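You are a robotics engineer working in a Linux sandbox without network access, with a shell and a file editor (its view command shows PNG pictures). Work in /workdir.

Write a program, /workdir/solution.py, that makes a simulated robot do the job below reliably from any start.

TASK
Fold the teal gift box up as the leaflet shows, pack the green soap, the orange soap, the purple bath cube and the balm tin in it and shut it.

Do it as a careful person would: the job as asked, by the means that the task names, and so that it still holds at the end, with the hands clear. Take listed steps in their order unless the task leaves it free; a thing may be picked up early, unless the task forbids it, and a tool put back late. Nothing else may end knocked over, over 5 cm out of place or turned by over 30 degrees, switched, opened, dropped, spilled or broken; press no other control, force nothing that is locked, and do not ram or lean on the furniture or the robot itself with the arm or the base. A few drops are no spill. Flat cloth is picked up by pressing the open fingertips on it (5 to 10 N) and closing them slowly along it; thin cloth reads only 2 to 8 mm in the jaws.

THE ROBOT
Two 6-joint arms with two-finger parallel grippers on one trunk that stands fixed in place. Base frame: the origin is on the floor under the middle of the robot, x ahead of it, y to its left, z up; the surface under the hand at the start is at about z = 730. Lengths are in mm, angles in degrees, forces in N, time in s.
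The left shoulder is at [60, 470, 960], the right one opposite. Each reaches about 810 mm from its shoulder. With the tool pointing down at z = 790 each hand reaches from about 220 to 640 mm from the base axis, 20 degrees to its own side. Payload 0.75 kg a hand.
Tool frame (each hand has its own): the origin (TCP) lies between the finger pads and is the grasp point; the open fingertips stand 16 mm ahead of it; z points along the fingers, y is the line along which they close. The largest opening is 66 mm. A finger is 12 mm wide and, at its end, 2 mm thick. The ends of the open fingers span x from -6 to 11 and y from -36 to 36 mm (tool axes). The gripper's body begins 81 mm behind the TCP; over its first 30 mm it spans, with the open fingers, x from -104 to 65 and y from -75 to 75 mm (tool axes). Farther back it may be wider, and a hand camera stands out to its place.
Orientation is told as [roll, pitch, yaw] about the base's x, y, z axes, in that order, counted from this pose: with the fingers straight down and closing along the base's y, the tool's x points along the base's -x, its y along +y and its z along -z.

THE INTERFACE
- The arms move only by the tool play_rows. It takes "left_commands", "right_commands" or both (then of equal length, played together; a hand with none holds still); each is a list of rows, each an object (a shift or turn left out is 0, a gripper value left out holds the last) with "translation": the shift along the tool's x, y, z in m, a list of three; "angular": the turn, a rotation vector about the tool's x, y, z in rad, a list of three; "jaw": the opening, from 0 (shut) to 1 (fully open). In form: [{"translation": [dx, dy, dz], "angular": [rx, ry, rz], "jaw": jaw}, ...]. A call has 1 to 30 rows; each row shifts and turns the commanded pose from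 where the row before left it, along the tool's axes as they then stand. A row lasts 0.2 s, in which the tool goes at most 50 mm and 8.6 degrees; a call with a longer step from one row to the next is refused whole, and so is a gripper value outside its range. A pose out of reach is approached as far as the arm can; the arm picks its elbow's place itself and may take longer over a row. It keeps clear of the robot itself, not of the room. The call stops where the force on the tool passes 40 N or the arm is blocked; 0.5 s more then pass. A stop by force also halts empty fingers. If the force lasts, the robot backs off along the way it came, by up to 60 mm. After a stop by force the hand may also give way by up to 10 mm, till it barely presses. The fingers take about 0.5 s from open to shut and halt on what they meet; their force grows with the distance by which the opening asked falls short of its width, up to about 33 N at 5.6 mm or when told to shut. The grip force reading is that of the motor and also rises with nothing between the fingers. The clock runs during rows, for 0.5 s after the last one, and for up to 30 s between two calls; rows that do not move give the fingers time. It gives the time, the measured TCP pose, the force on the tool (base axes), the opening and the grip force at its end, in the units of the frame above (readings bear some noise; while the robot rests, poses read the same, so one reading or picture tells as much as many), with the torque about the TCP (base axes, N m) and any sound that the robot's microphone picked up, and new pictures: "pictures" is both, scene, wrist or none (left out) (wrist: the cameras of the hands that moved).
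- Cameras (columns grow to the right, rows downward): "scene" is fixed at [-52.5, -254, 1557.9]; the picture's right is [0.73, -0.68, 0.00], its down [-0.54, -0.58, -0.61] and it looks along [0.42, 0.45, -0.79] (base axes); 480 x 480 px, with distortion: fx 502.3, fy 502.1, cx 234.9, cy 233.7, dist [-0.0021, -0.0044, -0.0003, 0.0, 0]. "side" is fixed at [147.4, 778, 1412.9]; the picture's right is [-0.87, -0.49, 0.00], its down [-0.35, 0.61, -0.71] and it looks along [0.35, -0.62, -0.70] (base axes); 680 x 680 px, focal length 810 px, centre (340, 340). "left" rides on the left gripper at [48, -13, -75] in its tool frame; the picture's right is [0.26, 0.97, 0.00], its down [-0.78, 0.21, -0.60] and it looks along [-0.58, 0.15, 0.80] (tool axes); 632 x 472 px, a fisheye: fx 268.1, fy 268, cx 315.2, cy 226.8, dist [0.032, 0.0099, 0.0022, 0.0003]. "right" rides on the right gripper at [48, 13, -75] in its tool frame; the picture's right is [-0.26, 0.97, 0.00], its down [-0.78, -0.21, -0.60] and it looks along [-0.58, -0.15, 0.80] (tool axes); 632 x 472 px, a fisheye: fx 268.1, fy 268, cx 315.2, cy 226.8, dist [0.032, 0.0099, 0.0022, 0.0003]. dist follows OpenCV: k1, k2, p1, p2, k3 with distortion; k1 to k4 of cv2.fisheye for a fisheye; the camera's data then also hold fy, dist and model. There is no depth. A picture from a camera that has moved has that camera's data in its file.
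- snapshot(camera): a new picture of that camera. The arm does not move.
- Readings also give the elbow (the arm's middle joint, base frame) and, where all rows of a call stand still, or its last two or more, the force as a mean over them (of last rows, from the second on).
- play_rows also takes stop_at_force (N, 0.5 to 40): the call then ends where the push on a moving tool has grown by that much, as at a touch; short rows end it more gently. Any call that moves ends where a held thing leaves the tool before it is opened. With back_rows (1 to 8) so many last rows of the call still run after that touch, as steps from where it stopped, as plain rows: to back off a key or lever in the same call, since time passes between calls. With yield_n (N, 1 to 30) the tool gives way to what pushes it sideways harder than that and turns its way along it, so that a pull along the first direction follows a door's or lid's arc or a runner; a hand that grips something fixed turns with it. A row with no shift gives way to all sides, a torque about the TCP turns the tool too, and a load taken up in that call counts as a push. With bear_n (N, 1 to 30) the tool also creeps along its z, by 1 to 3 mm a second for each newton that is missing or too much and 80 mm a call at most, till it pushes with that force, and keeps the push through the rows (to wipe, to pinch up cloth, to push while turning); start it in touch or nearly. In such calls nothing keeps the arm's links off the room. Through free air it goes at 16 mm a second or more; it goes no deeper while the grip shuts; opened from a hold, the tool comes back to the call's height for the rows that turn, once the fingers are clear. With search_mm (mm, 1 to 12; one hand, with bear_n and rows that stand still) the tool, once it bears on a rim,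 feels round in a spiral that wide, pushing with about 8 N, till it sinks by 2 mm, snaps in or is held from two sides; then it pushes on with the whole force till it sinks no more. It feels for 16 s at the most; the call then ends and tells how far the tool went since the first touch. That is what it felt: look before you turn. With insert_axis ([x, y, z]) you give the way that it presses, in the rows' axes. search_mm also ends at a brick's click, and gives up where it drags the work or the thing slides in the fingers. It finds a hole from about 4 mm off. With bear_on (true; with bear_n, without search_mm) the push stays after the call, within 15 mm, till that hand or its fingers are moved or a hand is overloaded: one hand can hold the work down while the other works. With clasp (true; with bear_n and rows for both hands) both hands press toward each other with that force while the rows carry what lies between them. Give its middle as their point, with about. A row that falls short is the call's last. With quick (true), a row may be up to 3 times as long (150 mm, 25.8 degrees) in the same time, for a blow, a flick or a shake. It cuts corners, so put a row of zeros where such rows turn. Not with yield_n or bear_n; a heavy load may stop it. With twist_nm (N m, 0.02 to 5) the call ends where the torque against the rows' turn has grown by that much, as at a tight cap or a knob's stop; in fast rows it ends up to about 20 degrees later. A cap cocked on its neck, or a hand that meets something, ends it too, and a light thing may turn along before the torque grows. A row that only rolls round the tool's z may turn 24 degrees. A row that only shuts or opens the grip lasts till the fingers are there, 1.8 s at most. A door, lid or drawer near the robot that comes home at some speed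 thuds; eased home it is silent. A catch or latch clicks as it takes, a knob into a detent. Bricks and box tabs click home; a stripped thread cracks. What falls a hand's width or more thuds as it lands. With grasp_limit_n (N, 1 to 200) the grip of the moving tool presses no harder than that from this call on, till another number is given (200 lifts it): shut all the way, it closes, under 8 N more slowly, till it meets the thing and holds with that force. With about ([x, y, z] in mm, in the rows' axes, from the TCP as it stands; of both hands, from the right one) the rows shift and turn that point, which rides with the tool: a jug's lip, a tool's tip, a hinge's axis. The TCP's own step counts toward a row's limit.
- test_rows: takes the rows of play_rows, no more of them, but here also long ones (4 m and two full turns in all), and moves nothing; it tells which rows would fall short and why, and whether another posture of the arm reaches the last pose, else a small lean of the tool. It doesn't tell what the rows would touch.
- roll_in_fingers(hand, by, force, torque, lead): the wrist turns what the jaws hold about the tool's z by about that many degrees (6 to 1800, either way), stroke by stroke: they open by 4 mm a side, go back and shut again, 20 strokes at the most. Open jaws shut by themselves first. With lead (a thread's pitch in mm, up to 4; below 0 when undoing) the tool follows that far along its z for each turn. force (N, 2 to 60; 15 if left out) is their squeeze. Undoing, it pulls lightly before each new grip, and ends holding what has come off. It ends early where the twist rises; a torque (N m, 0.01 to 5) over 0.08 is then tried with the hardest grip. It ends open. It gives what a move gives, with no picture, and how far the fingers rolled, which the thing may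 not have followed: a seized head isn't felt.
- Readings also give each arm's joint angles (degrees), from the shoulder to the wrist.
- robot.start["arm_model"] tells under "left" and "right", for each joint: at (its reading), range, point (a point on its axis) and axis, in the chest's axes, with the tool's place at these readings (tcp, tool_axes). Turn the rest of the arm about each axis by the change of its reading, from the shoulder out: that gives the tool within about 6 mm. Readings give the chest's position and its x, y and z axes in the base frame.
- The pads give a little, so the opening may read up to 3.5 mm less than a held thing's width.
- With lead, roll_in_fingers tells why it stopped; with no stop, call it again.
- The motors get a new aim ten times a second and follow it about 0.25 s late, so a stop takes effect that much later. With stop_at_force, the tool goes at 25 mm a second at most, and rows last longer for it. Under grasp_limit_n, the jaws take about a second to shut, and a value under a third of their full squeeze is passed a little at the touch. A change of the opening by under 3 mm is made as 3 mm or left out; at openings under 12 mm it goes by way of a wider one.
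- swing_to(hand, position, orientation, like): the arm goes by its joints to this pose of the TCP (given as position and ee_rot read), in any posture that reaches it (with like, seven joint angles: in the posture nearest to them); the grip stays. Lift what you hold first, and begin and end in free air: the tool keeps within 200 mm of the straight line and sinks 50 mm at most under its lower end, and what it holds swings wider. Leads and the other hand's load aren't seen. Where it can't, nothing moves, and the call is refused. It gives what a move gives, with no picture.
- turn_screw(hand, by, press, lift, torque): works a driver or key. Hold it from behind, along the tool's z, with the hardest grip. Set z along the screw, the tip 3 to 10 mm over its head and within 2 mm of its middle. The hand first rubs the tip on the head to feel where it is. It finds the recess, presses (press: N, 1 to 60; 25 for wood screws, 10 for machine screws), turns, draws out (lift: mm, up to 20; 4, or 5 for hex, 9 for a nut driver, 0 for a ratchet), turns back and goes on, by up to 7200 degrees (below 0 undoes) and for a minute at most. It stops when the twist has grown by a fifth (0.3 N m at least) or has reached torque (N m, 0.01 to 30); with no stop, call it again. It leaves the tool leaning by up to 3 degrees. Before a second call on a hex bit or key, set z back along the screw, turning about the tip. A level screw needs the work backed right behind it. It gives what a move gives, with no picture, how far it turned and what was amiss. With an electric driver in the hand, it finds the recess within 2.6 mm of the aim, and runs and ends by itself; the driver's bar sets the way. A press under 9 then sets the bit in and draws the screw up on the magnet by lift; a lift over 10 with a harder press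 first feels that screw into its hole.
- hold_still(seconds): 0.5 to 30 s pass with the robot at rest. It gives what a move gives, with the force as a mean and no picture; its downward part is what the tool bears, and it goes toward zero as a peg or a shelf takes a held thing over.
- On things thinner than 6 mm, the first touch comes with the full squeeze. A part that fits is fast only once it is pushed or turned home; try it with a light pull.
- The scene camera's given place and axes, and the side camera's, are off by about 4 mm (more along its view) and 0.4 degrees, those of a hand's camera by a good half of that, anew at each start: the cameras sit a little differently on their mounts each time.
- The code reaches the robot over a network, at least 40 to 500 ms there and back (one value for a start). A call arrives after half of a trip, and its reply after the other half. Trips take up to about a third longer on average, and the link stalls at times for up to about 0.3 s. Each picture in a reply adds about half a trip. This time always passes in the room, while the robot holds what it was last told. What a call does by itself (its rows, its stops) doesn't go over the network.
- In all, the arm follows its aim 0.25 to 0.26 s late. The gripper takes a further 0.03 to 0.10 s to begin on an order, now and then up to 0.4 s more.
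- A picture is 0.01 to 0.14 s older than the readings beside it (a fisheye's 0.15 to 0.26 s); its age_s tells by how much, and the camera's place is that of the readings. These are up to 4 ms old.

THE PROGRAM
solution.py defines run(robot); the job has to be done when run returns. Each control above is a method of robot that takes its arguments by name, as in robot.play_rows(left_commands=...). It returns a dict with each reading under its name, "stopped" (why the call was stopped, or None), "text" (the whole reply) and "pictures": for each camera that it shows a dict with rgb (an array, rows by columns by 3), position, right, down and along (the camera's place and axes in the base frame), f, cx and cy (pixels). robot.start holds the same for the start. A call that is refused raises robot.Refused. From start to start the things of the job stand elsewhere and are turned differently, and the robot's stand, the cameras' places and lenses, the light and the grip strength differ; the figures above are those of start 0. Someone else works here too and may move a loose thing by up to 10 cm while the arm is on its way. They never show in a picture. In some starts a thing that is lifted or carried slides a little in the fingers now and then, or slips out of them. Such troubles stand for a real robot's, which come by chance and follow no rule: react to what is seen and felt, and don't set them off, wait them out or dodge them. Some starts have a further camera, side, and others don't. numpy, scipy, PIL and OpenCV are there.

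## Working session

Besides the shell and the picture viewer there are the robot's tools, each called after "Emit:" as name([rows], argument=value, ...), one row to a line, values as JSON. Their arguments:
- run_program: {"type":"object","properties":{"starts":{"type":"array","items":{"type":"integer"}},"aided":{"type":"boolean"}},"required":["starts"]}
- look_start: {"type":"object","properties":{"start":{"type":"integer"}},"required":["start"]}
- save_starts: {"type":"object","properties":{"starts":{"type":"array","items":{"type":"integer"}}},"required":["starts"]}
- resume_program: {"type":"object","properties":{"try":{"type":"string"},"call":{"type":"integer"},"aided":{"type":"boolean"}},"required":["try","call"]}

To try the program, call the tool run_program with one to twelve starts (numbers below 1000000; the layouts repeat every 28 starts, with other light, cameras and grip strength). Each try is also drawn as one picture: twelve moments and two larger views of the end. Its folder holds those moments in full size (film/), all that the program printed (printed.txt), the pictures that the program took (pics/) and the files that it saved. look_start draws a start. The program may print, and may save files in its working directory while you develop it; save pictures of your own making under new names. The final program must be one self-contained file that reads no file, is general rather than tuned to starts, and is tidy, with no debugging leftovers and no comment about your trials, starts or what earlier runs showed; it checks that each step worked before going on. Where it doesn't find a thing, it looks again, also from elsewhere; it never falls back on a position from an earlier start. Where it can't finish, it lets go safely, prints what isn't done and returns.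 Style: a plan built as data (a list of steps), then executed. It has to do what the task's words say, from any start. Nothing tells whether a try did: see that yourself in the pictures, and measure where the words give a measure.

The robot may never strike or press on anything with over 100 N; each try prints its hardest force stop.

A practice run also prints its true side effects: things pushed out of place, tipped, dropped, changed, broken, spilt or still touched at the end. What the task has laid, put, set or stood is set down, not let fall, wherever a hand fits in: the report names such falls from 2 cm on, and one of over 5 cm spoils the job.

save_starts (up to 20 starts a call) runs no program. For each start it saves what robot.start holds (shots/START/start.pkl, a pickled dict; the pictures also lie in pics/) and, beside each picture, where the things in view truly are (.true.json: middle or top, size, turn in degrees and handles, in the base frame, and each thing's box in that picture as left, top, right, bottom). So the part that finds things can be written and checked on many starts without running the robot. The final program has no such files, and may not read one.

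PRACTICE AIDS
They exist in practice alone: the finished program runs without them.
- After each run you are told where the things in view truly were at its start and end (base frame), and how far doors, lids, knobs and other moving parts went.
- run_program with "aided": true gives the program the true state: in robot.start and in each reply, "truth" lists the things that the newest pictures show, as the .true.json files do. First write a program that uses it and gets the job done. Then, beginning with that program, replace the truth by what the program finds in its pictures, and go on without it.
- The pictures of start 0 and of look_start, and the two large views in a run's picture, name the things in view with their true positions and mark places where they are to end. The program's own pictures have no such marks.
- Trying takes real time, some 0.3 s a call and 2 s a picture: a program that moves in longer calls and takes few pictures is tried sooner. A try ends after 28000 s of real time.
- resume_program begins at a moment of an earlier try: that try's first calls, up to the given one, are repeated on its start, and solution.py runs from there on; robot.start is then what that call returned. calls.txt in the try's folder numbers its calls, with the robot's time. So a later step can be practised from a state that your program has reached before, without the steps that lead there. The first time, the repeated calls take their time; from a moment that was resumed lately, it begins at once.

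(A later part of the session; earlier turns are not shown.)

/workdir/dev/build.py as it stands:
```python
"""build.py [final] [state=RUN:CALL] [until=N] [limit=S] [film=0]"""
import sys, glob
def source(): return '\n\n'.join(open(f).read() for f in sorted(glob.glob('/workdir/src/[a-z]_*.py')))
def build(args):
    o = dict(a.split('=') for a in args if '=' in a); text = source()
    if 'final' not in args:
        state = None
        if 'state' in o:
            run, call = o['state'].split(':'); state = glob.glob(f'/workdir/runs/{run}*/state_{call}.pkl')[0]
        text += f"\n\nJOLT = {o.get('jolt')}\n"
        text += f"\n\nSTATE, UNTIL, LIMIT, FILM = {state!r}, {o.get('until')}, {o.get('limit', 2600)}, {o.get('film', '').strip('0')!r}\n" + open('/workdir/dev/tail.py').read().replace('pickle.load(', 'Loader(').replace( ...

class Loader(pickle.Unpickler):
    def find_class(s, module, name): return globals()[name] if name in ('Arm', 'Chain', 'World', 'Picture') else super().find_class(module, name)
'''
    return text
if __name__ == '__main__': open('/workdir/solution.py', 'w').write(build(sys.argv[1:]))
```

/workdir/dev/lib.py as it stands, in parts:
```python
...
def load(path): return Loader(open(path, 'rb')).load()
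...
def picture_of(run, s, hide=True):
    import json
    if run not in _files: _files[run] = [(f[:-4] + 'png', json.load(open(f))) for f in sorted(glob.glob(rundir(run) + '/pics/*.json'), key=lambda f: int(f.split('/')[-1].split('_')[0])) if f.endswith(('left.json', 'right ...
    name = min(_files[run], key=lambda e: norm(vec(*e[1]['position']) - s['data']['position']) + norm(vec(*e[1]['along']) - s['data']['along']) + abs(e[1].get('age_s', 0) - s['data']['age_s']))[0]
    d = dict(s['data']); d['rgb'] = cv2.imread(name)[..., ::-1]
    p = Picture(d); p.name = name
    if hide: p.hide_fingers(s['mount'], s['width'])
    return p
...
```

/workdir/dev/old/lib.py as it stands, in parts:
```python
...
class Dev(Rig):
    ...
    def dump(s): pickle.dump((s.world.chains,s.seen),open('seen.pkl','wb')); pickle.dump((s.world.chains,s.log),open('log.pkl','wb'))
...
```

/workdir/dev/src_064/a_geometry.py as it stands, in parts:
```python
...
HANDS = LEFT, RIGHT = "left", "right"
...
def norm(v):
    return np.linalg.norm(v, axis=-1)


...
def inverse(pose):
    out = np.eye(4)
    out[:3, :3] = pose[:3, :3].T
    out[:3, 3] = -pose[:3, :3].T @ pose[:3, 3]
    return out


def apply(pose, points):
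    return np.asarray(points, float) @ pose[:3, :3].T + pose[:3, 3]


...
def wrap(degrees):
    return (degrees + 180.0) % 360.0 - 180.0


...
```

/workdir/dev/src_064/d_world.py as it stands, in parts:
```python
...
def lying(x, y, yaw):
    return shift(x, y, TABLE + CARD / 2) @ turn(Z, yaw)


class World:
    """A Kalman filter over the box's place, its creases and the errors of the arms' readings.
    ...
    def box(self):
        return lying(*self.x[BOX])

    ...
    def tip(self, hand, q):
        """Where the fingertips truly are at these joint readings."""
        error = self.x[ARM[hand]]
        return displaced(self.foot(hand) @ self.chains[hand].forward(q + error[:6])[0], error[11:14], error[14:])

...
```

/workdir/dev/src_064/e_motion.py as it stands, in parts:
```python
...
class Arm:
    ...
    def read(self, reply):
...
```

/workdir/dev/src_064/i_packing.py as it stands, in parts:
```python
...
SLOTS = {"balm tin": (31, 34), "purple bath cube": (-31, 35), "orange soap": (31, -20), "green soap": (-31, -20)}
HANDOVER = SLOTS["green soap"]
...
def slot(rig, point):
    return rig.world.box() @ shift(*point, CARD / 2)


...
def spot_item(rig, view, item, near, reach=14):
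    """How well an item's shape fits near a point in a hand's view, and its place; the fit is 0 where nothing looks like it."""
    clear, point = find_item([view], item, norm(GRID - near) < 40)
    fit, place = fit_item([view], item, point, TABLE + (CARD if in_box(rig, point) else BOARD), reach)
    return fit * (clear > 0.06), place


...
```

```bash
cd /workdir && python3 dev/tr.py 064_54 560 600 | cut -c1-200; python3 dev/tr.py 064_53 435 470 | cut -c1-200;  python3 dev/tr.py 064_53 600 622 | cut -c1-200; cat src/g_handling.py
```

```text
560 look l raise_back>swing_lid>inspect 0.85 @343 112 -1 moved[0.2 0.8 0.1] err[1.3 6. 0.3]
560 ## pack the balm tin | @343 112 -1
561 L park:894 16 [-16 319 199][0 0 1] e[1 1 -1] F[0 0 3] w66.0
564 R locate>hover>tr 11 [116 -262 167][0 0 1] e[-1 1 -2] F[-14 -10 -3] w65.8
566 R take>tr 10 [147 -258 68][0 -12 31] e[1 0 0] F[3 2 4] w65.8
568 R take:1967 1 [147 -258 59][0 -13 30] e[1 -1 1] F[2 2 3] w50.6
569 R take>settle 5 [147 -257 33][0 -13 31] e[2 0 0] F[3 2 4] w50.6
570 R take:1969 10 [147 -258 10][0 -13 30] e[2 0 8] F[-7 -6 12] w50.8
571 R take:1974 2 [146 -259 10][0 -12 30] e[1 -1 0] F[7 6 -7] w50.6
572 R take:1975 6 [144 -259 10][0 -12 31] e[-1 -2 0] F[10 9 -5] w0.0
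572 FAILED Failed("the balm tin isn't in the jaws") ['pack:2015', 'take:1977']
573 R regain>let_go:2059 3 [144 -259 10][0 -13 30] e[0 0 0] F[1 1 -1] w18.0
574 R regain>let_go>withdraw 9 [138 -261 158][0 -12 31] e[-2 1 -1] F[-2 -2 -6] w18.0
575 R regain>park:894 10 [-28 -402 201][0 0 1] e[0 1 1] F[9 7 0] w66.0
576 L regain>inspect>tr 16 [-79 134 190][0 0 -89] e[0 2 -2] F[-5 7 -2] w66.0
577 look l regain>inspect 0.86 @344 113 -1 moved[0.3 0.7 0.1] err[1.6 6.7 0.5]
578 L regain>inspect>tr 8 [79 131 191][0 0 -89] e[-2 -1 -2] F[-11 6 -2] w66.0
579 look l regain>inspect 0.90 @343 113 -1 moved[-0.4 -0.2 -0.1] err[1.2 6.5 0.4]
579 ## pack the balm tin | @343 113 -1
580 L park:894 16 [-17 318 201][0 0 1] e[0 1 1] F[2 -1 6] w66.0
583 R locate>hover>tr 8 [63 -293 168][0 0 1] e[-2 -1 -1] F[-9 -10 -1] w66.0
585 R take>tr 10 [95 -287 69][0 -13 31] e[1 0 1] F[2 1 5] w66.0
587 R take:1967 1 [96 -287 59][0 -13 30] e[1 0 1] F[3 1 4] w51.0
588 R take>settle 5 [96 -287 32][0 -13 30] e[1 -1 0] F[2 2 3] w51.0
589 R take:1969 10 [97 -284 10][0 -13 31] e[2 3 8] F[-7 -6 14] w50.6
590 R take:1974 2 [95 -286 10][0 -13 31] e[0 0 0] F[9 6 -7] w51.0
591 R take:1975 6 [94 -287 10][0 -12 31] e[-1 -1 0] F[6 4 0] w35.9
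592 R set_down>tr 14 [-33 -18 69][0 -12 90] e[-2 0 -1] F[-4 -8 2] w35.9
594 R set_down>settle 7 [-33 -18 28][0 -13 90] e[-2 1 0] F[1 4 3] w35.9
595 R set_down:1995 9 [-31 -16 5][0 -13 90] e[0 3 2] F[-1 0 3] w35.9
596 R set_down>release 2 [-31 -16 4][0 -13 90] e[0 3 1] F[4 11 7] w47.5
597 R set_down:1997 5 [-32 -20 68][0 -12 90] e[-1 -1 -2] F[-1 -3 -6] w47.7
598 R set_down>release 2 [-32 -20 69][0 -12 90] e[-1 -1 -1] F[-1 0 -6] w65.8
599 look r pack:2024 0.94 @343 110 -0 moved[-0.7 -2.3 0.1] err[0.5 4.3 0.5]
599 ## pack the balm tin | @343 110 -0
600 R take>tr>park:894 18 [-27 -401 200][1 -1 1] e[2 0 0] F[8 7 1] w65.8
435 L lever>release 2 [98 185 25][37 11 -82] e[-1 -1 -2] F[-2 0 -6] w66.0
436 L lever:1386 3 [98 185 79][24 12 -85] e[0 -2 -2] F[-2 2 -6] w66.0
437 L inspect>tr 30 [81 -13 160][0 0 89] e[0 -1 1] F[-14 10 -2] w66.0
438 L inspect>tr 1 [81 -13 161][0 0 89] e[0 -1 1] F[-14 10 -2] w66.0
439 look l inspect 0.80 rlw=24 @410 177 4 moved[-2.3 -8.2 3.1] err[1.3 -3.9 -0.3]
440 L inspect>tr 7 [5 -14 162][0 0 86] e[2 -2 3] F[10 -10 1] w66.0
441 look l inspect 0.85 @411 177 4 moved[0.5 -0.2 0.1] err[1.8 -4.1 -0.2]
441 ## stand up the right lid wing | @411 177 4
442 L approach>app 30 [114 185 45][0 0 -90] e[1 -1 1] F[4 -1 4] w50.0
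443 L approach>app 1 [114 185 44][0 0 -90] e[1 -1 0] F[4 -2 4] w50.0
444 look l pinch>approach>approach 0.79 @408 180 4 moved[-2.3 3.1 0.5] err[-0.5 -1.1 0.3]
445 L bend>pinch:1169 1 [116 185 44][0 0 -90] e[3 -2 -1] F[12 -4 -5] w50.0
446 L bend>pinch>settle 7 [113 187 4][0 0 -90] e[0 0 0] F[4 -2 3] w50.0
447 look l bend>pinch>settle 0.81 @408 180 4 moved[-0. 0.2 -0. ] err[-0.6 -0.9 0.2]
448 L bend>pinch>settle 3 [112 186 3][0 0 -90] e[-1 0 -1] F[-1 0 5] w50.0
449 L bend>pinch:1182 15 [88 184 32][0 0 -90] e[0 -3 0] F[11 -4 -5] w2.5
450 L bend>pinch>grip_card 1 [87 184 32][0 0 -90] e[0 -3 0] F[12 -3 -4] w2.4
450 FAILED Failed("a pose is out of the left arm's reach") ['stand_up:1463', 'bend:1431', 'follow:846', 'postures:826']
451 L regain>let_go:2059 3 [87 184 32][0 0 -90] e[0 0 0] F[-7 3 -1] w20.5
452 L regain>let_go>withdraw 8 [85 182 158][0 0 -90] e[-2 -2 -1] F[-3 1 -5] w20.4
453 L regain>park:894 15 [-58 254 201][0 0 -4] e[2 -2 2] F[9 -3 0] w66.0
454 L regain>inspect>tr 10 [128 175 156][0 1 -4] e[0 -2 -3] F[-15 6 -1] w66.0
455 look l regain>inspect 0.51 LOST rlw=85/44~24 @408 180 4 moved[0. 0. 0.] err[9.4 6.1 -4.8]
456 L regain>inspect>tr 18 [76 131 191][0 0 -94] e[-1 -1 2] F[12 -6 1] w66.0
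457 look l regain>inspect 0.93 rlw=46 @398 173 8 moved[-10.7 -7.2 4.1] err[-1.3 -1. -0.7]
457 ## stand up the right lid wing | @398 173 8
458 L approach>app 30 [90 -1 79][0 0 90] e[-1 -1 -1] F[-1 2 3] w24.0
459 look l pinch>approach>approach 0.68 @402 170 9 moved[4.2 -2.6 0.2] err[3. -3.6 -0.4]
460 L make_room>carry>pinch:1169 1 [89 1 78][0 0 90] e[-2 1 0] F[-11 11 0] w24.0
461 L carry>pinch>settle 7 [90 0 33][0 0 90] e[-1 0 0] F[0 -1 3] w24.0
462 L make_room>carry>pinch:1182 2 [91 0 32][0 0 90] e[0 0 -1] F[4 -6 6] w1.0
463 L carry>pinch>grip_card 1 [91 0 32][0 0 90] e[0 0 -1] F[4 -5 4] w1.0
464 L make_room>carry:1264 8 [115 -1 34][0 0 81] e[-2 1 0] F[-12 12 2] w1.0
465 L make_room>carry>release 2 [92 -1 34][0 0 90] e[-1 1 0] F[-13 9 2] w25.9
466 L make_room>carry>withdraw 6 [90 -1 118][0 0 90] e[-3 1 -2] F[-3 4 -6] w25.9
467 L make_room>inspect>tr 6 [79 -13 160][0 0 90] e[-1 -1 0] F[16 -12 1] w65.9
468 look l make_room>inspect 0.81 @427 185 -1 moved[2.1 -1.2 -0.4] err[0.8 -3.9 -0.5]
469 L make_room>inspect>tr 7 [0 -12 159][0 0 91] e[1 0 1] F[11 -10 -1] w65.9
470 look l make_room>inspect 0.85 @427 185 -0 moved[0.6 -0.1 0.1] err[1.3 -4. -0.4]
600 L carry>pinch>settle 7 [93 1 36][0 0 90] e[2 1 3] F[4 -4 3] w24.1
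601 L carry>pinch>settle 3 [93 0 35][0 0 90] e[2 0 2] F[5 -4 2] w24.1
602 L carry>pinch>settle 3 [92 1 33][0 0 90] e[1 1 0] F[7 -5 2] w24.1
603 L make_room>carry>pinch:1182 2 [91 1 33][0 0 90] e[0 1 0] F[-8 6 0] w1.0
604 L carry>pinch>grip_card 1 [91 1 33][0 0 90] e[0 1 0] F[-4 2 2] w1.0
605 L make_room>carry:1264 7 [84 24 34][0 0 91] e[-3 1 -1] F[-14 11 2] w1.0
606 L make_room>carry>release 2 [91 0 34][0 0 90] e[-2 1 -1] F[-9 6 2] w25.9
607 L make_room>carry>withdraw 6 [92 -3 120][0 0 90] e[-1 -1 1] F[-3 2 -6] w25.9
608 L make_room>inspect>tr 6 [78 -13 161][0 0 90] e[-1 -1 2] F[16 -12 1] w65.9
609 look l make_room>inspect 0.80 @426 186 -1 moved[1.7 -1.1 -0.5] err[0.5 -4.5 -0.7]
610 L make_room>inspect>tr 7 [0 -13 160][-1 0 91] e[1 -1 1] F[11 -10 0] w65.9
611 look l make_room>inspect 0.85 llw=93 @426 186 -1 moved[0.6 0. 0.1] err[1.1 -4.5 -0.5]
612 L approach>app 21 [0 252 40][1 0 0] e[-1 1 -2] F[4 -1 4] w49.9
613 look l pinch>approach>approach 0.88 @424 186 -0 moved[-2.1 0.6 0.4] err[-1. -3.8 -0.2]
614 L bend>pinch:1169 1 [1 251 41][0 0 0] e[1 0 0] F[10 -2 -5] w49.9
615 L bend>pinch>settle 6 [-1 252 4][0 0 0] e[-1 0 0] F[2 -1 5] w49.9
616 look l bend>pinch>settle 0.87 @424 186 -0 moved[-0.1 0.2 -0. ] err[-1.1 -3.7 -0.2]
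617 L bend>pinch:1182 15 [-2 225 34][0 0 0] e[-2 0 0] F[-4 3 -3] w7.2
618 L bend>pinch:1185 4 [-2 224 43][0 0 0] e[-2 -1 -1] F[-3 0 -7] w7.0
619 L bend>pinch:1186 1 [-1 223 38][0 0 0] e[-1 -2 0] F[-2 1 5] w7.0
620 L bend>pinch>grip_card 1 [-1 223 38][0 0 0] e[-1 -2 0] F[0 1 5] w7.0
620 FAILED Failed("the jaws didn't shut on the card") ['stand_up:1463', 'bend:1428', 'pinch:1187', 'grip_card']
621 L regain>let_go:2059 3 [-1 222 38][0 0 0] e[0 -1 0] F[3 -1 -1] w25.0
622 L regain>let_go>withdraw 8 [-2 222 159][0 0 0] e[-1 -1 0] F[-2 1 -7] w25.0
SIDES = ("right side", "left side")
LEANS = {(flip, pitch): 14 * abs(pitch) for flip in (0, 180) for pitch in (0, 13, -13, 20, -20)}

# Where the box's middle has to lie for each kind of work: the best place, the ranges of x and y,
# and points in the box's frame where a hand needs room on the table.
STATIONS = {
    "sides": ((422, 235), (400, 448), (170, 340), [(165, 0), (-165, 0)]),
    "ears": ((352, 210), (335, 402), (185, 280), [(-55, -185), (74, -185)]),
    "front": ((342, 198), (325, 358), (175, 218), [(-50, -165), (0, -165)]),
    "wings": ((425, 175), (400, 465), (110, 260), [(160, 186), (0, 292)]),
    "packing": ((340, 115), (324, 362), (100, 190), [(-70, -70)]),
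    "shutting": ((342, 185), (325, 360), (168, 205), [(-70, -70)]),
}


def over(y, z, flip, pitch=0.0, roll=0.0, opening=0.0):
    """In a crease's frame: jaws that close across the crease, the inner finger's tip at y and z."""
    return shift(0, y, z) @ turn(X, roll) @ shift(y=opening / 2) @ turn(Y, pitch) @ turn(Z, flip) @ DOWN


def camera_over(point, height, yaw=0.0, lean=0.0):
    return shift(*point[:2], TABLE + height) @ turn(Z, yaw) @ tool(48, 0, 0, 0, 0, lean)


def hover(rig, hand, point, height, yaw=0.0, lean=0.0):
    """Takes the hand's camera to a height over a point, or as near to it as the arm can."""
    shoulder = rig.arms[hand].chain.shoulder[:2]
    for nearer in np.arange(0, 0.6, 0.04):
        pose = camera_over(point + nearer * (shoulder + (330, 0) - point), height, yaw, lean)
        if rig.reach(hand, [pose]):
            return rig.travel(hand, pose, height, jaw=OPEN)
    raise Failed(f"the {hand} camera can't be taken there")


def best_view(rig, height, used):
    """The left hand's pose at a height from which its camera would tell most about the box."""
    world, arm, options = rig.world, rig.arms[LEFT], []
    vaguest = max(NAMES[1:], key=world.spread)
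    focus = edge_points(world.panels())[EDGE_OWNERS == INDEX[vaguest]].mean(0)
    for x, y, yaw in product((-80, 0, 80), (-60, 20, 100, 180), (-90, 0, 90)):
        point = apply(world.box(), (x, y, 0))
        pose = camera_over(point, height, yaw)
        for q in rig.reach(LEFT, [pose]):
            count, spreads = world.foresee(LEFT, q, arm.mount, arm.sight)
            cost = spreads[ANGLES].clip(1.5).sum() + 200 / (count + 1) + 0.004 * np.abs(q - arm.aim).sum()
            cost += 0.006 * max(norm(point - focus), 120) * (world.spread(vaguest) > 5)
            options.append((cost + 10 * sum(np.abs(q - other).max() < 20 for other in used), pose))
    if not options:
        raise Failed("the left camera can't be taken over the box")
    return min(options, key=lambda option: option[0])[1]


def inspect(rig):
    """Measures the box from above, from as many places as it takes to be sure of it.

    Where it isn't found, looks again from higher up and searches more widely.
    """
    world, used, misses, view, earlier, found = rig.world, [], 0, None, None, 0
    while len(used) < 4 + misses and misses < 4:
        height = min(max(160, world.height() + 40) + 30 * misses, 260)
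        rig.travel(LEFT, best_view(rig, height, used), height, jaw=OPEN)
        used.append(rig.arms[LEFT].aim)
        before, seen = world.belief(), rig.look(LEFT, earlier)
        if seen:
            view, earlier, found = seen, earlier or before, found + 1
            if rig.share >= (SURE if found == 1 else 0.72) and set(world.unsure()) <= {"wall top"}:
                break
        elif not view:
            world.loosen(*((8, 3), (25, 8), (35, 15), (35, 15))[misses])
            world.doubt(8, *(panel for panel in NAMES[1:] if world.spread(panel) > 2))
            misses += 1
    if not view:
        raise Failed("the box isn't found")
    return view


def approach(rig, hand, pose, jaw, height=100.0):
    """Takes the hand to pose() and looks from there; a box that isn't as expected is searched for first."""
    rig.world.loosen(1.5, 0.5)
    rig.travel(hand, pose(), height, jaw)
    if not rig.look(hand) and hand == LEFT and not rig.arms[RIGHT].push.any():
        rig.world.loosen(9, 3)
        inspect(rig)
        rig.travel(hand, pose(), height, jaw)
        rig.look(hand)


def hold(rig, hand, place, press, above=42.0, height=100.0, jaw=0.0):
    """Holds the box down with the fingertips at a place in its frame."""
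    world = rig.world
    approach(rig, hand, lambda: world.box() @ shift(z=above) @ place, OPEN, height)
    rig.stay(hand, jaw=jaw, hold=0, grasp_limit_n=200)
    rig.settle(hand, lambda: world.box() @ shift(z=8) @ place)
    rig.move(hand, world.box() @ place, step=4, push=-2 * Z, hold=1)
    rig.stay(hand, push=-press * Z)


def grip_card(rig, hand, force=200):
    rig.stay(hand, jaw=0, hold=0 if force > 30 else 3, grasp_limit_n=force)
    if rig.arms[hand].width > 5:
        raise Failed("the jaws didn't shut on the card")


def pinch(rig, panel, flip, pitch=0.0):
    """Straddles a raised panel, scoops it upright and grips it; gives the grip's pose in the crease's frame."""
    world, length = rig.world, LENGTH[panel]

    def straddle():
        """The panel's free edge, the fingertips' height, and the inner fingertip's place and the opening."""
        _, out, top = polar(length, max(world.angle(panel), 12))
        low = max(3.0, top - 21 + 1.5 * (54 - length) / 2)
        foot = out * low / top
        opening = np.clip(abs(out - foot) + 14, 24, OPEN)
        return top, low, (out + foot - opening) / 2, opening

    def above():
        top, _, inner, opening = straddle()
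        return world.crease(panel) @ over(inner, top + 25, flip, pitch, 0, opening)

    def around():
        _, low, inner, opening = straddle()
        return world.crease(panel) @ over(inner, low, flip, pitch, 0, opening)

    approach(rig, LEFT, above, straddle()[3], max(100, world.height() + 30))
    rig.move(LEFT, above(), jaw=straddle()[3], grasp_limit_n=200)
    rig.settle(LEFT, around, look=world.angle(panel) < 60)
    crease, angle, depth = world.crease(panel), max(world.angle(panel), 12), straddle()[0] - straddle()[1]
    poses, jaws = [], []
    for a in [angle] * 2 + list(steps(angle, 85, 6)) if angle < 80 else []:
        _, out, top = polar(length, a)
        gap = depth * cos(a) / sin(a)
        poses.append(crease @ over(out - gap, top - depth, flip, pitch, 0, gap))
        jaws.append(max(0.0, gap - 3))
    grip = over(0, length - depth, flip, pitch)
    if poses:
        world.doubt(10, panel)
        world.loosen(8, 2)
    rig.follow(LEFT, poses + [crease @ grip] * 2, jaw=jaws + [0, 0])
    if rig.arms[LEFT].width > 4:
        grip = shift(z=4) @ grip
        rig.move(LEFT, crease @ shift(z=6) @ grip, hold=3)
        rig.move(LEFT, crease @ grip)
    grip_card(rig, LEFT)
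    return grip


def on_table(points, places):
    """Points of the box's frame as complex numbers, with the box at each of the places."""
    return (points[:, :2] @ (1, 1j)) * np.exp(1j * np.radians(places[..., 2:])) + (places[..., :2] @ (1, 1j))[..., None]


def crowding(rig, points, places):
    """By how many mm points of the box's frame come too near to other things, with the box at each of the places."""
    flat = on_table(points, places)
    cells = (np.stack([flat.real, flat.imag], -1) - GRID[0, 0]) / CELL
    room = sample(rig.clearance, cells[..., ::-1].clip(0, vec(*rig.clearance.shape[::-1]) - 1))
    room = np.where(points[:, 2] > 10, np.minimum(room, flat.real - 170), room)
    return np.maximum(0, 14 - room.min(-1))


def footprint(rig):
    return edge_points(placed_panels(np.eye(4), rig.world.x[ANGLES]))[::6]


def better_place(rig, station):
    """Where the box should be moved for a kind of work, or None if it lies well enough."""
    best, xs, ys, needed = STATIONS[station]
    points = np.vstack([footprint(rig), [(x, y, 0) for x, y in needed]])
    places = np.array([(x, y, 0) for x in np.linspace(xs[0] + 12, xs[1] - 10, 4) for y in np.arange(ys[0] + 10, ys[1] - 5, 5)])
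    crowded = crowding(rig, points, places)
    choice = (6 * crowded + norm(places[:, :2] - best)).argmin()
    now = rig.world.x[BOX]
    inside = xs[0] < now[0] < xs[1] and ys[0] < now[1] < ys[1] and abs(wrap(now[2])) < 6
    near = norm(now[:2] - places[choice, :2]) < 14 or not (station == "packing" or rig.troubled)
    return None if inside and near and crowding(rig, points, now[None])[0] < crowded[choice] + 9 else places[choice]


def strain(rig, points):
    """By how many mm points on the table, as complex numbers, lie beyond where the left hand works with ease."""
    distance = abs(points - rig.arms[LEFT].chain.shoulder[:2] @ (1, 1j))
    return np.maximum.reduce([distance - 565, 270 - distance, 262 - points.real]).clip(0)


def free_way(rig, goal, handle):
    """Poses that take the box to a place past the other things, with its point handle well within the arm's reach."""
    start, middle = rig.world.x[BOX], 48j
    share, ways, detours = np.linspace(0, 1, 41), [], []
    first, last = (place[0] + 1j * place[1] + middle * np.exp(1j * np.radians(place[2])) for place in (start, goal))
    spin = wrap(goal[2] - start[2])
    for spin in [spin] + [spin - 360 * np.sign(spin)] * int(abs(spin) > 140):
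        for timing in ((0, 1), (0.3, 1), (0, 0.7), (0.3, 0.7)):
            yaw = start[2] + np.interp(share, timing, (0, spin))
            for bow in (x + 1j * y for x in range(-120, 121, 20) for y in range(-120, 121, 30)):
                centre = first + (last - first) * share + bow * np.minimum(1, 1.3 * sin(180 * share))
                centre = centre - middle * np.exp(1j * np.radians(yaw))
                ways.append(np.stack([centre.real, centre.imag, yaw], 1))
                detours.append(abs(bow) + 10 * (timing != (0, 1)))
    ways = np.array(ways)
    crowded = crowding(rig, footprint(rig), ways[:, ::2])
    strained = strain(rig, on_table(handle[None], ways)).max((1, 2))
    way = ways[(crowded.max(1) + 2 * crowded.mean(1) + strained + 0.03 * np.array(detours)).argmin()]
    progress = np.r_[0, np.cumsum(norm(np.diff(way, axis=0) * (1, 1, 3)) + 1e-6)]
    return [lying(*(np.interp(done, progress, part) for part in way.T)) for done in steps(0, progress[-1], 12)]


def carry(rig, goal):
    """Takes the box by a raised side and slides it toward a place."""
    world = rig.world
    side = SIDES[0] if world.angle(SIDES[0]) > 60 else max(SIDES, key=world.angle)
    crease, before = CREASE[INDEX[side]], world.angle(side)
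    way = [world.box()] + free_way(rig, goal, crease[:3, 3])

    def merit(lean):
        poses = [way[0] @ crease @ over(40 * cos(before), 3, *lean)] + [pose @ crease @ over(0, 33, *lean) for pose in way]
        found = rig.reach(LEFT, poses)
        return len(found) - 0.01 * LEANS[lean] + 0.03 * min([*map(rig.arms[LEFT].chain.margin, found), 20])

    grip = crease @ pinch(rig, side, *max(LEANS, key=merit))
    way = [shift(z=1.5) @ pose @ grip for pose in free_way(rig, goal, crease[:3, 3])]
    rig.play(LEFT, rig.reach(LEFT, way, rig.arms[LEFT].aim), hold=1)
    world.put(rig.tip(LEFT) @ inverse(grip), 7, 3)
    world.attempt(side, max(before, 48), 8 if before < 70 else 2)
    rig.release(LEFT, OPEN if before < 70 else 26)
    rig.withdraw(LEFT, height=max(120, world.height() + 30))


def make_room(rig, station):
    """Brings the box to where a kind of work can be done, unless it is there."""
    for _ in range(4):
        goal, rig.troubled = better_place(rig, station), False
        if goal is None:
            return
        carry(rig, goal)
        inspect(rig)
    raise Failed("the box doesn't stay where it is put")


def slide(rig, move):
    """Drags the flat blank along with the fingertips pressed on it."""
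    world, place = rig.world, tool(0, 45, CARD / 2, -rig.world.x[2])
    hold(rig, LEFT, place, 9)
    rig.move(LEFT, shift(*move) @ rig.goal(LEFT), step=12, push=-9 * Z, hold=1)
    world.put(rig.tip(LEFT) @ inverse(place), 9, 3)
    rig.withdraw(LEFT)


def survey(rig):
    """Finds the blank, learns the left arm's errors from it and maps what else stands on the table."""
    world = rig.world
    for hand in HANDS:
        rig.cross(hand, PARKED[hand], 200, OPEN)
    views = rig.fixed_views()
    seen, place = find_blank(views)
    if seen < 0.6:
        hover(rig, LEFT, vec(400, 220), 270)
        seen, place = find_blank(views + [rig.view(LEFT)])
    if seen < 0.5:
        raise Failed("the blank isn't found")
    world.put(lying(*place), 0, 0)
    rig.places = {item: find_item(views, item)[1] for item in ITEMS}
    for offset, height, yaw, lean in (((0, 40), 170, 0, 0), ((-20, 0), 120, 80, 15), ((20, 90), 120, -80, -15)):
        hover(rig, LEFT, apply(world.box(), (*offset, 0))[:2], height, yaw, lean)
        views.append(rig.look(LEFT) or inspect(rig))
    rig.clearance = map_clearance(views, world.box(), rig.places.values())


def acquaint_right(rig):
    """Learns the right arm's errors from a few looks at the box."""
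    for place in (tool(0, -260, 170, 90, -10, -20), tool(-60, -250, 120, 45, -10, -25), tool(-40, -220, 100, 0, -15, -25)):
        rig.travel(RIGHT, rig.world.box() @ place, 150, jaw=OPEN)
        rig.look(RIGHT)
```

```bash
cd /workdir && cat > dev/packed_eval.py <<'EOF'
"""after set_down: where the item is seen in the box against where it truly is"""
import sys; exec(open('/workdir/dev/lib.py').read())
class R: pass
rows=[]
for d in sorted(glob.glob('/workdir/runs/06[124]_start*')):
    run = d.split('/')[-1]
    chains, seen = load(d + '/seen.pkl')
    marks = [(int(l.split()[0]), l.split('## pack the ')[1].split(' |')[0]) for l in open(d + '/trace.txt') if '## pack the ' in l]
    for s in seen:
        if not s['where'].startswith('pack:') or 'post' not in s: continue
        item = [m for c, m in marks if c < s['call']][-1]
        if item not in s['fresh'] or 'box' not in s['true']: print('unseen', run, s['call'], item); continue
        w = World(chains); w.x = s['post'].copy()
        p = picture_of(run, s); v = (p, w.tip(s['hand'], s['q']) @ s['mount'])
        rig = R(); rig.world = w
        (bx,by,_),byaw,_ = s['true']['box']; B = lying(bx,by,byaw)
        (x,y,z),yaw,tilt = s['fresh'][item]
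        t = apply(inverse(B),(x,y,0))[:2]
        near = SLOTS[item] if norm(t-SLOTS[item])<30 else HANDOVER
        fit, place = spot_item(rig, v, item, slot(rig,near)[:2,3])
        f = apply(inverse(w.box()),(*place[:2],0))[:2]
        rows.append((item,s['hand'],near==SLOTS[item],fit,*t,*(f-t),z,tilt,run,s['call'],wrap(place[2]-w.x[2])%180,wrap(yaw-byaw)%180))
pickle.dump(rows,open('/tmp/packed.pkl','wb'))
for item in SLOTS:
    for hand in HANDS:
        r=np.array([x[3:8] for x in rows if x[0]==item and x[1]==hand and x[2]])
        if len(r): print(item,hand,len(r),'fit',r[:,0].min().round(2),np.median(r[:,0]).round(2),'true x',r[:,1].min().round(),r[:,1].max().round(),'y',r[:,2].min().round(),np.median(r[:,2]).round(),r[:,2].max().round(),'err y',r[:,4].min().round(),np.median(r[:,4]).round(1),r[:,4].max().round(),'err x',abs(r[:,3]).max().round())
for x in rows:
    if x[9]>5 or x[8]>743 or abs(x[7])>4 or x[3]<.8 or (x[2] and x[5]<-24): print([round(float(v),2) if not isinstance(v,str) else v for v in x])
EOF
OMP_NUM_THREADS=1 python3 dev/packed_eval.py
```

```text
balm tin left 32 fit 1.89 1.93 true x 26.0 34.0 y 30.0 37.0 41.0 err y -2.0 -0.2 1.0 err x 1.0
purple bath cube left 15 fit 1.47 1.82 true x -33.0 -27.0 y 32.0 37.0 40.0 err y -1.0 1.0 2.0 err x 2.0
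purple bath cube right 17 fit 1.9 1.93 true x -34.0 -27.0 y 35.0 36.0 38.0 err y 0.0 1.3 2.0 err x 1.0
orange soap left 24 fit 1.82 1.95 true x 26.0 35.0 y -28.0 -18.0 -9.0 err y -1.0 0.9 2.0 err x 1.0
orange soap right 15 fit 1.51 1.82 true x 29.0 36.0 y -19.0 -15.0 -2.0 err y -1.0 0.6 22.0 err x 3.0
green soap left 4 fit 1.4 1.63 true x -33.0 -29.0 y -26.0 -23.0 -18.0 err y 1.0 2.2 4.0 err x 2.0
green soap right 29 fit 0.0 1.53 true x -33.0 23.0 y -176.0 -17.0 -9.0 err y -2.0 0.5 176.0 err x 49.0
['green soap', 'left', 1.0, 1.69, -29.56, -25.52, -0.02, 0.62, 741.0, 0.0, '061_start30', 620.0, 90.21, 89.0]
['green soap', 'left', 1.0, 1.62, -33.0, -21.0, -1.02, 4.04, 741.0, 0.0, '062_start41', 666.0, 90.08, 90.0]
['orange soap', 'right', 1.0, 1.52, 36.0, -2.0, 2.53, 22.16, 750.0, 24.0, '062_start42', 703.0, 99.18, 90.0]
['orange soap', 'left', 1.0, 1.94, 33.59, -27.8, 0.72, 1.58, 741.0, 180.0, '064_start45', 684.0, 87.69, 87.0]
['balm tin', 'right', 0.0, 0.0, 27.03, -173.55, -86.35, 183.6, 739.0, 0.0, '064_start48', 583.0, 0.49, 64.0]
['purple bath cube', 'right', 0.0, 0.0, 24.0, -172.0, -43.43, 167.98, 739.0, 0.0, '064_start48', 618.0, 0.08, 90.0]
['green soap', 'right', 1.0, 0.0, 23.0, -176.0, -48.98, 176.42, 739.0, 0.0, '064_start48', 675.0, 0.32, 91.0]
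['green soap', 'left', 1.0, 1.4, -29.0, -26.0, -0.96, 3.39, 741.0, 0.0, '064_start53', 782.0, 89.85, 91.0]
['green soap', 'right', 1.0, 1.83, -33.43, -24.42, 1.41, 0.65, 741.0, 0.0, '064_start56', 719.0, 90.34, 89.0]
```

```bash
cd /workdir && sed -n '/^def raise_back/,$p' src/h_folding.py; sed -n '/^def likeness/,/^def map_clearance/p' src/f_survey.py; grep -n "ITEMS\b" src/*.py | head -3; grep -n "ITEM_HEIGHT =\|^BOARD" src/*.py
```

```text
def raise_back(rig):
    """Swings the back wall and the lid upright; they stay about half way up."""
    make_room(rig, "packing")
    swing_lid(rig, (89, 0), (48, 0))


def lid_hinge(rig, back):
    return rig.world.box() @ shift(*vec(LID_PLACE, 59.6, 0) + polar(53.9, back))


def astride(rig, back, lid, span, roll, opening):
    """The rear fingertip on the lid, at a span from its end; the jaws rolled forward from the lid's plane."""
    point = polar(LENGTH["lid"] - span, back + lid) + polar(CARD / 2, back + lid - 90)
    return lid_hinge(rig, back) @ shift(*point) @ turn(X, back + lid + roll - 180) @ shift(y=-opening / 2) @ DOWN


def push_lid(rig):
    """Pushes the back wall up and the lid over from behind, and opens the jaws across the lid's end."""
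    world = rig.world

    def behind(back, lid, off=0.0):
        slope = back + lid
        point = polar(np.interp(slope, (50, 80, 140), (105, 92, LENGTH["lid"] - LID_SPAN)), slope)
        point += polar(np.interp(slope, (40, 90, 140), (14, 3, 1)) + off, slope - 90)
        return lid_hinge(rig, back) @ tool(*point, 0, 0, np.interp(slope, (90, 140), (50, 44)))

    back, lid = map(world.angle, LID[:2])
    rig.travel(LEFT, shift(*35 * world.box()[:3, 1]) @ behind(back, lid, 14), world.height() + 60, jaw=0)
    rig.move(LEFT, behind(back, lid), step=10)
    for guess in zip(LID, (52, 40, 50), (15, 18, 18)):
        world.expect(*guess)
    for poses in np.array_split([behind(a, lid) for a in steps(back, 90, 5)] + [behind(90, a) for a in steps(lid, 50, 5)], 3):
        rig.follow(LEFT, poses, hold=1)
        rig.check_place(RIGHT, 12)
    widths = steps(0, OPEN, 14)
    rig.follow(LEFT, [astride(rig, 90, 50, LID_SPAN, -4, width) for width in widths], jaw=widths, hold=2)


def tuck_flap(rig):
    """Folds the lid's flap under, leads it in behind the front wall and presses the lid down.

    One left finger lies on the lid while the flat of the other sets the flap's angle.
    """
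    def through(*stances, press=0.0):
        way = np.vstack([np.linspace(a, b, 8)[1:] for a, b in zip(stances, stances[1:])])
        rig.follow(LEFT, [astride(rig, *stance) for stance in way], jaw=way[:, 4], push=-press * Z, finger=way[-1, 4] / 2, hold=1)
        rig.check_place(LEFT, 12)

    across, meeting, folded = (90, 50, LID_SPAN, -4, OPEN), (90, 51, LID_SPAN, 21, OPEN), (86, 58, 63, 22, 55)
    inside, freed, shut = (87, 80, 61, 21, 55), (89, 83, 59, -2, OPEN), (90, 91, 59, -6, OPEN)
    make_room(rig, "shutting")
    hold_front(rig, LID_PLACE - 68, 68)
    push_lid(rig)
    through(across, meeting, (87, 56, 50, 24, 60), folded)
    through(folded, inside, press=1)
    rig.withdraw(RIGHT, 45, 90)
    through(inside, (88, 81, 60, 13, OPEN), freed, press=2)
    through(freed, shut, shut, press=6)


def press_lid(rig):
    """Presses home a lid whose flap is in."""
    start = rig.world.angle("lid") - 15
    rig.travel(LEFT, astride(rig, 90, start, LID_SPAN, -4, 0), 130, jaw=0)
    rig.follow(LEFT, [astride(rig, 90, a, LID_SPAN, -4, 0) for a in steps(start, 90, 3)], push=-6 * Z, hold=3)


def shut_lid(rig):
    """One stroke toward a shut lid; whether the box's inside still shows tells where to look for the lid."""
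    world = rig.world
    if rig.covered or world.angle("back wall") > 80 and world.angle("lid") > 72:
        press_lid(rig)
    elif world.angle("lid") > 18:
        return swing_lid(rig, (42, -22), (42, 4))
    else:
        tuck_flap(rig)
    rig.withdraw(LEFT, height=215)
    rig.wait(4)
    hover(rig, LEFT, apply(world.box(), (0, -50, 0))[:2], 215)
    view = rig.view(LEFT)
    inside = apply(world.box(), np.stack(np.meshgrid(np.arange(-60, 61, 2), np.arange(-40, 41, 2), [0]), -1)[:, :, 0])
    bare = (from_above(view, view[0].card, TABLE + 40, inside[..., :2]) < 0).astype(np.uint8)
    rig.covered = not cv2.erode(bare, np.ones((8, 8), np.uint8), borderValue=0).any()
    for panel, *guess in zip(LID, *((88, 85, 88), (2, 7, 3)) if rig.covered else ((52, 48, 42), (10, 10, 12))):
        world.expect(panel, *guess)
    world.loosen(8, 3)
    inspect(rig)
def likeness(picture, item):
    """How much each pixel has of an item's looks; reds count by what they have beyond the table's wood."""
    smooth = cv2.GaussianBlur(picture.rgb, (0, 0), 0.8)
    red, green, blue = np.moveaxis(smooth / (smooth.sum(2, keepdims=True) + 30), 2, 0)
    wood = (picture.card < -0.9) & (red > blue + 0.05)
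    ruddy = red - green - (np.median((red - green)[wood]) if wood.sum() > 2000 else 0.05)
    colour = {
        "green soap": np.minimum(green - red + 0.01, 1.5 * (red - blue)) / 0.09,
        "orange soap": np.minimum(ruddy - 0.025, 2 * (green - blue) - 0.14) / 0.1 * (smooth[..., 0] > 70),
        "purple bath cube": np.minimum(blue - green - 0.01, 5 * (red - green + 0.02)) / 0.09,
        "balm tin": (ruddy - 3 * np.maximum(green - blue, 0) - 0.02) / 0.15,
    }[item]
    if item == "orange soap" and picture.fisheye:
        colour = np.maximum(colour, washed_out(picture, smooth, colour))
    return np.clip(colour, 0, 1).astype(np.float32)


def find_item(views, item, area=WITHIN_REACH):
    """How clearly an item stands out at its likeliest place in an area of the grid, and that place."""
    total = 0
    for picture, camera in views:
        colour = from_above((picture, camera), likeness(picture, item), TABLE + BOARD + ITEM_HEIGHT / 2)
        narrow, wide, widest = (cv2.GaussianBlur(colour, (0, 0), cells) for cells in (3, 8, 14))
        total = total + (narrow - wide - 0.5 * widest) * (norm(GRID - camera[:2, 3]) < 230 if picture.fisheye else 1)
    total = np.where(area, total, -1)
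    return total.max(), GRID.reshape(-1, 2)[total.argmax()]


def map_clearance(views, box, items):
src/f_survey.py:6:ITEMS = {"green soap": (50, 33), "orange soap": (50, 33), "purple bath cube": (36, 36), "balm tin": (37, 37)}
src/g_handling.py:260:    rig.places = {item: find_item(views, item)[1] for item in ITEMS}
src/i_packing.py:9:    length, width = ITEMS[item]
```

```bash
cd /workdir && for f in runs/06[124]_start*/trace.txt; do tail -1 $f | grep -o "bw=[^ ]* lid=[^ ]*"; done | sort | uniq -c; grep -c "## shut the lid" runs/06[124]_start*/trace.txt | cut -d: -f2 | sort | uniq -c; cat dev/ed.py; grep -n "packed\|handed_over\|stances" src/*.py; python3 - <<'EOF'
import pickle, numpy as np
rows=pickle.load(open('/tmp/packed.pkl','rb'))
for item in ('orange soap','green soap'):
    for hand in ('left','right'):
        print(item,hand,sorted(round(x[5]+x[7]) for x in rows if x[0]==item and x[1]==hand and x[2] and x[3]>0))
EOF
```

```text
      1 bw=85/88 lid=92/93
      1 bw=85/88 lid=95
      1 bw=85/88 lid=97/94~3
      3 bw=86/88 lid=94
      1 bw=86/88 lid=95/93
      1 bw=86/88 lid=95/94
      1 bw=86/88 lid=95~3
      1 bw=86/88 lid=96/93~3
      1 bw=86/88 lid=96/94
      1 bw=86/88 lid=96/94~4
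      1 bw=87 lid=91/94~3
      9 bw=87 lid=93
      2 bw=87 lid=94
      1 bw=87 lid=95~4
      1 bw=88 lid=84
      1 bw=88 lid=91/93
      1 bw=88 lid=92/94
      4 bw=88 lid=93
     31 1
      1 2
import glob
def path(k): return glob.glob(f'/workdir/src/{k}_*.py')[0] if len(k)==1 else k
def sub(f,a,b,n=1):
    f=path(f); s=open(f).read(); assert s.count(a)>=1,(f,a); assert n==0 or s.count(a)==1,('ambiguous',f,a); open(f,'w').write(s.replace(a,b))
def redo(f,name,text):
    """replace a top-level function or a method"""
    import re
    f=path(f); s=open(f).read(); m=re.search(rf'^( *)def {name}\(',s,re.M); ind=m[1]
    e=re.search(rf'\n\n+(?={ind}(def|class) |[^ \n])',s[m.end():]); end=m.end()+e.start() if e else len(s)-1
    open(f,'w').write(s[:m.start()]+text.strip('\n')+s[end:])
src/e_motion.py:100:        self.packed, self.places, self.handed_over, self.stances = set(), {}, None, Counter()
src/f_survey.py:5:# Length and width of each thing to be packed.
src/h_folding.py:43:    lean = rig.easiest(LEFT, {lean: cost + 70 * rig.stances[panel, lean[0]] for lean, cost in LEANS.items()}, rolling)
src/h_folding.py:50:        tilt += (0, -1, 1)[rig.stances[panel, lean[0]] % 3]
src/h_folding.py:51:        rig.stances[panel, lean[0]] += 1
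src/h_folding.py:466:    def through(*stances, press=0.0):
src/h_folding.py:467:        way = np.vstack([np.linspace(a, b, 8)[1:] for a, b in zip(stances, stances[1:])])
src/i_packing.py:175:    place, rig.handed_over = rig.handed_over, None
src/i_packing.py:180:    if in_box(rig, place) and (not transfer or rig.stances[item] >= 4):
src/i_packing.py:181:        rig.packed.add(item)
src/i_packing.py:186:    rig.stances[item] += 1
src/i_packing.py:198:        rig.packed.add(item)
src/i_packing.py:200:        rig.handed_over = found
src/z_plan.py:19:        *((f"pack the {item}", pack, (item,), lambda rig, item=item: item in rig.packed, 9) for item in SLOTS),
src/z_plan.py:68:    print("The box is folded, packed and shut.")
orange soap left [-26, -21, -21, -21, -19, -19, -19, -18, -18, -18, -18, -17, -17, -17, -17, -16, -16, -16, -16, -16, -15, -15, -14, -9]
orange soap right [-18, -17, -16, -16, -16, -16, -15, -15, -14, -12, -12, -11, -6, -3, 20]
green soap left [-25, -23, -17, -17]
green soap right [-24, -21, -21, -20, -20, -20, -20, -19, -18, -18, -18, -18, -17, -17, -17, -16, -15, -15, -15, -15, -14, -14, -13, -13, -11, -11, -9, -9]
```

```bash
cd /workdir && python3 dev/tr.py 062_42 683 725 | cut -c1-160; python3 dev/tr.py 064_53 768 784 | cut -c1-160
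```

```text
685 R locate>hover>tr 12 [105 -219 167][0 0 0] e[0 1 -2] F[-12 -12 -2] w65.8
687 R take>tr 11 [132 -230 69][0 -25 12] e[-2 0 0] F[1 2 4] w65.8
689 R take:1948 2 [127 -240 56][0 -24 3] e[-3 -3 -4] F[-5 -7 3] w46.8
690 R take>settle 5 [128 -240 31][-1 -24 3] e[-2 -2 -2] F[-3 -3 4] w46.8
691 R take>settle 3 [128 -239 31][0 -24 3] e[-2 -2 -3] F[-5 -6 2] w46.8
692 R take>settle 3 [128 -239 31][0 -24 3] e[-2 -1 -2] F[-6 -8 2] w46.8
693 R take:1950 10 [133 -234 9][0 -25 3] e[3 4 6] F[-8 -7 8] w46.8
694 R take:1955 2 [132 -235 13][0 -25 3] e[2 3 2] F[7 7 -6] w46.8
695 R take:1956 6 [132 -236 14][0 -25 3] e[2 1 3] F[5 5 0] w32.5
696 R set_down>tr 19 [32 -8 72][0 -24 90] e[1 1 1] F[-11 -18 2] w32.5
698 R set_down>settle 7 [31 -8 28][0 -24 90] e[0 -1 0] F[-10 -15 3] w32.5
699 R set_down:1976 9 [35 -2 17][-1 -26 90] e[4 6 14] F[-9 -15 10] w32.5
700 R set_down>release 2 [35 -2 18][-1 -26 90] e[4 6 14] F[3 6 -1] w44.5
701 R set_down:1978 5 [32 -6 72][0 -25 90] e[1 2 1] F[2 2 -6] w44.5
702 R set_down>release 2 [32 -5 76][0 -25 90] e[1 2 5] F[-1 -3 -5] w66.0
703 look r pack:2005 0.94 @344 110 -0 moved[-0. -2.4 -0. ] err[8.4 -1. -0.2]
703 ## pack the orange soap | @344 110 -0
704 R take>tr>park:894 17 [-31 -400 200][0 0 0] e[2 0 1] F[8 6 -1] w66.0
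705 L take>tr 20 [35 29 68][0 1 -81] e[-1 0 1] F[2 -2 4] w66.0
707 L take:1948 3 [38 10 57][0 1 -93] e[0 0 0] F[-8 9 2] w47.1
708 L take>settle 6 [38 9 24][0 0 -93] e[0 -1 0] F[1 -2 3] w47.1
709 L take:1950 8 [38 10 3][0 1 -93] e[0 0 0] F[0 1 4] w47.1
710 L take:1956 6 [38 10 2][0 1 -93] e[0 1 -1] F[-3 3 5] w32.2
711 L set_down>tr 7 [30 -9 67][0 1 -90] e[-1 2 -2] F[-6 7 3] w32.2
713 L set_down>settle 7 [32 -9 27][0 1 -90] e[1 0 0] F[1 -1 4] w32.2
714 L set_down:1976 9 [31 -8 1][0 1 -90] e[0 2 -1] F[-4 7 6] w32.2
715 L set_down>release 2 [33 -9 1][0 0 -90] e[2 0 -1] F[-3 4 4] w44.2
716 L set_down:1978 5 [32 -9 68][0 1 -90] e[1 0 -1] F[0 -1 -7] w44.2
717 L set_down>release 2 [33 -9 68][0 1 -90] e[2 0 0] F[2 -2 -5] w66.0
718 look l pack:2005 0.83 @344 112 0 moved[-0.1 1.6 0.3] err[8.3 -0.4 0.1]
718 ## pack the green soap | @344 112 0
719 L park:894 20 [-14 318 199][0 0 0] e[0 -1 0] F[6 -2 3] w66.0
722 R locate>hover>tr 11 [18 -174 170][0 0 0] e[2 2 1] F[-10 -11 -2] w66.0
724 R take>tr 9 [32 -169 70][0 -19 15] e[0 1 1] F[2 2 4] w66.0
768 L take>tr 22 [8 -229 70][0 10 66] e[0 -1 2] F[3 -6 4] w65.6
770 L take:1967 1 [11 -233 57][0 9 66] e[-2 1 -1] F[-13 23 0] w46.6
771 L take>settle 5 [13 -233 30][0 9 66] e[0 1 -2] F[-3 5 2] w46.6
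772 L take:1969 10 [15 -236 7][0 10 66] e[2 -1 5] F[2 -3 6] w46.7
773 L take:1974 2 [12 -233 9][1 9 66] e[0 2 -1] F[10 -17 -5] w46.6
774 L take:1975 6 [13 -234 13][0 10 66] e[0 0 3] F[6 -10 0] w32.4
775 L set_down>tr 29 [-31 -9 68][0 9 -90] e[0 1 -2] F[-2 4 2] w32.4
777 L set_down>settle 7 [-32 -14 29][0 10 -90] e[-1 1 1] F[-6 10 4] w32.4
778 L set_down:1995 9 [-32 -16 6][0 10 -90] e[-1 -1 3] F[-8 11 12] w32.4
779 L set_down>release 2 [-32 -16 2][0 10 -90] e[-1 -1 0] F[-3 5 4] w44.4
780 L set_down:1997 5 [-34 -15 70][0 9 -90] e[-3 0 1] F[-1 3 -7] w44.4
781 L set_down>release 2 [-32 -16 73][0 9 -90] e[-1 -1 3] F[0 1 -6] w66.0
782 look l pack:2024 0.90 @341 173 0 moved[-3.3 1.5 0.1] err[-1.1 -1.3 0.2]
782 ## shut the lid | @341 173 0
783 L approach>app 13 [92 -1 79][0 0 -90] e[1 -1 0] F[2 -2 5] w24.0
784 look l pinch>approach>approach 0.98 @341 172 0 moved[-0.2 -0.3 -0.1] err[-1.3 -1.6 0.1]
```

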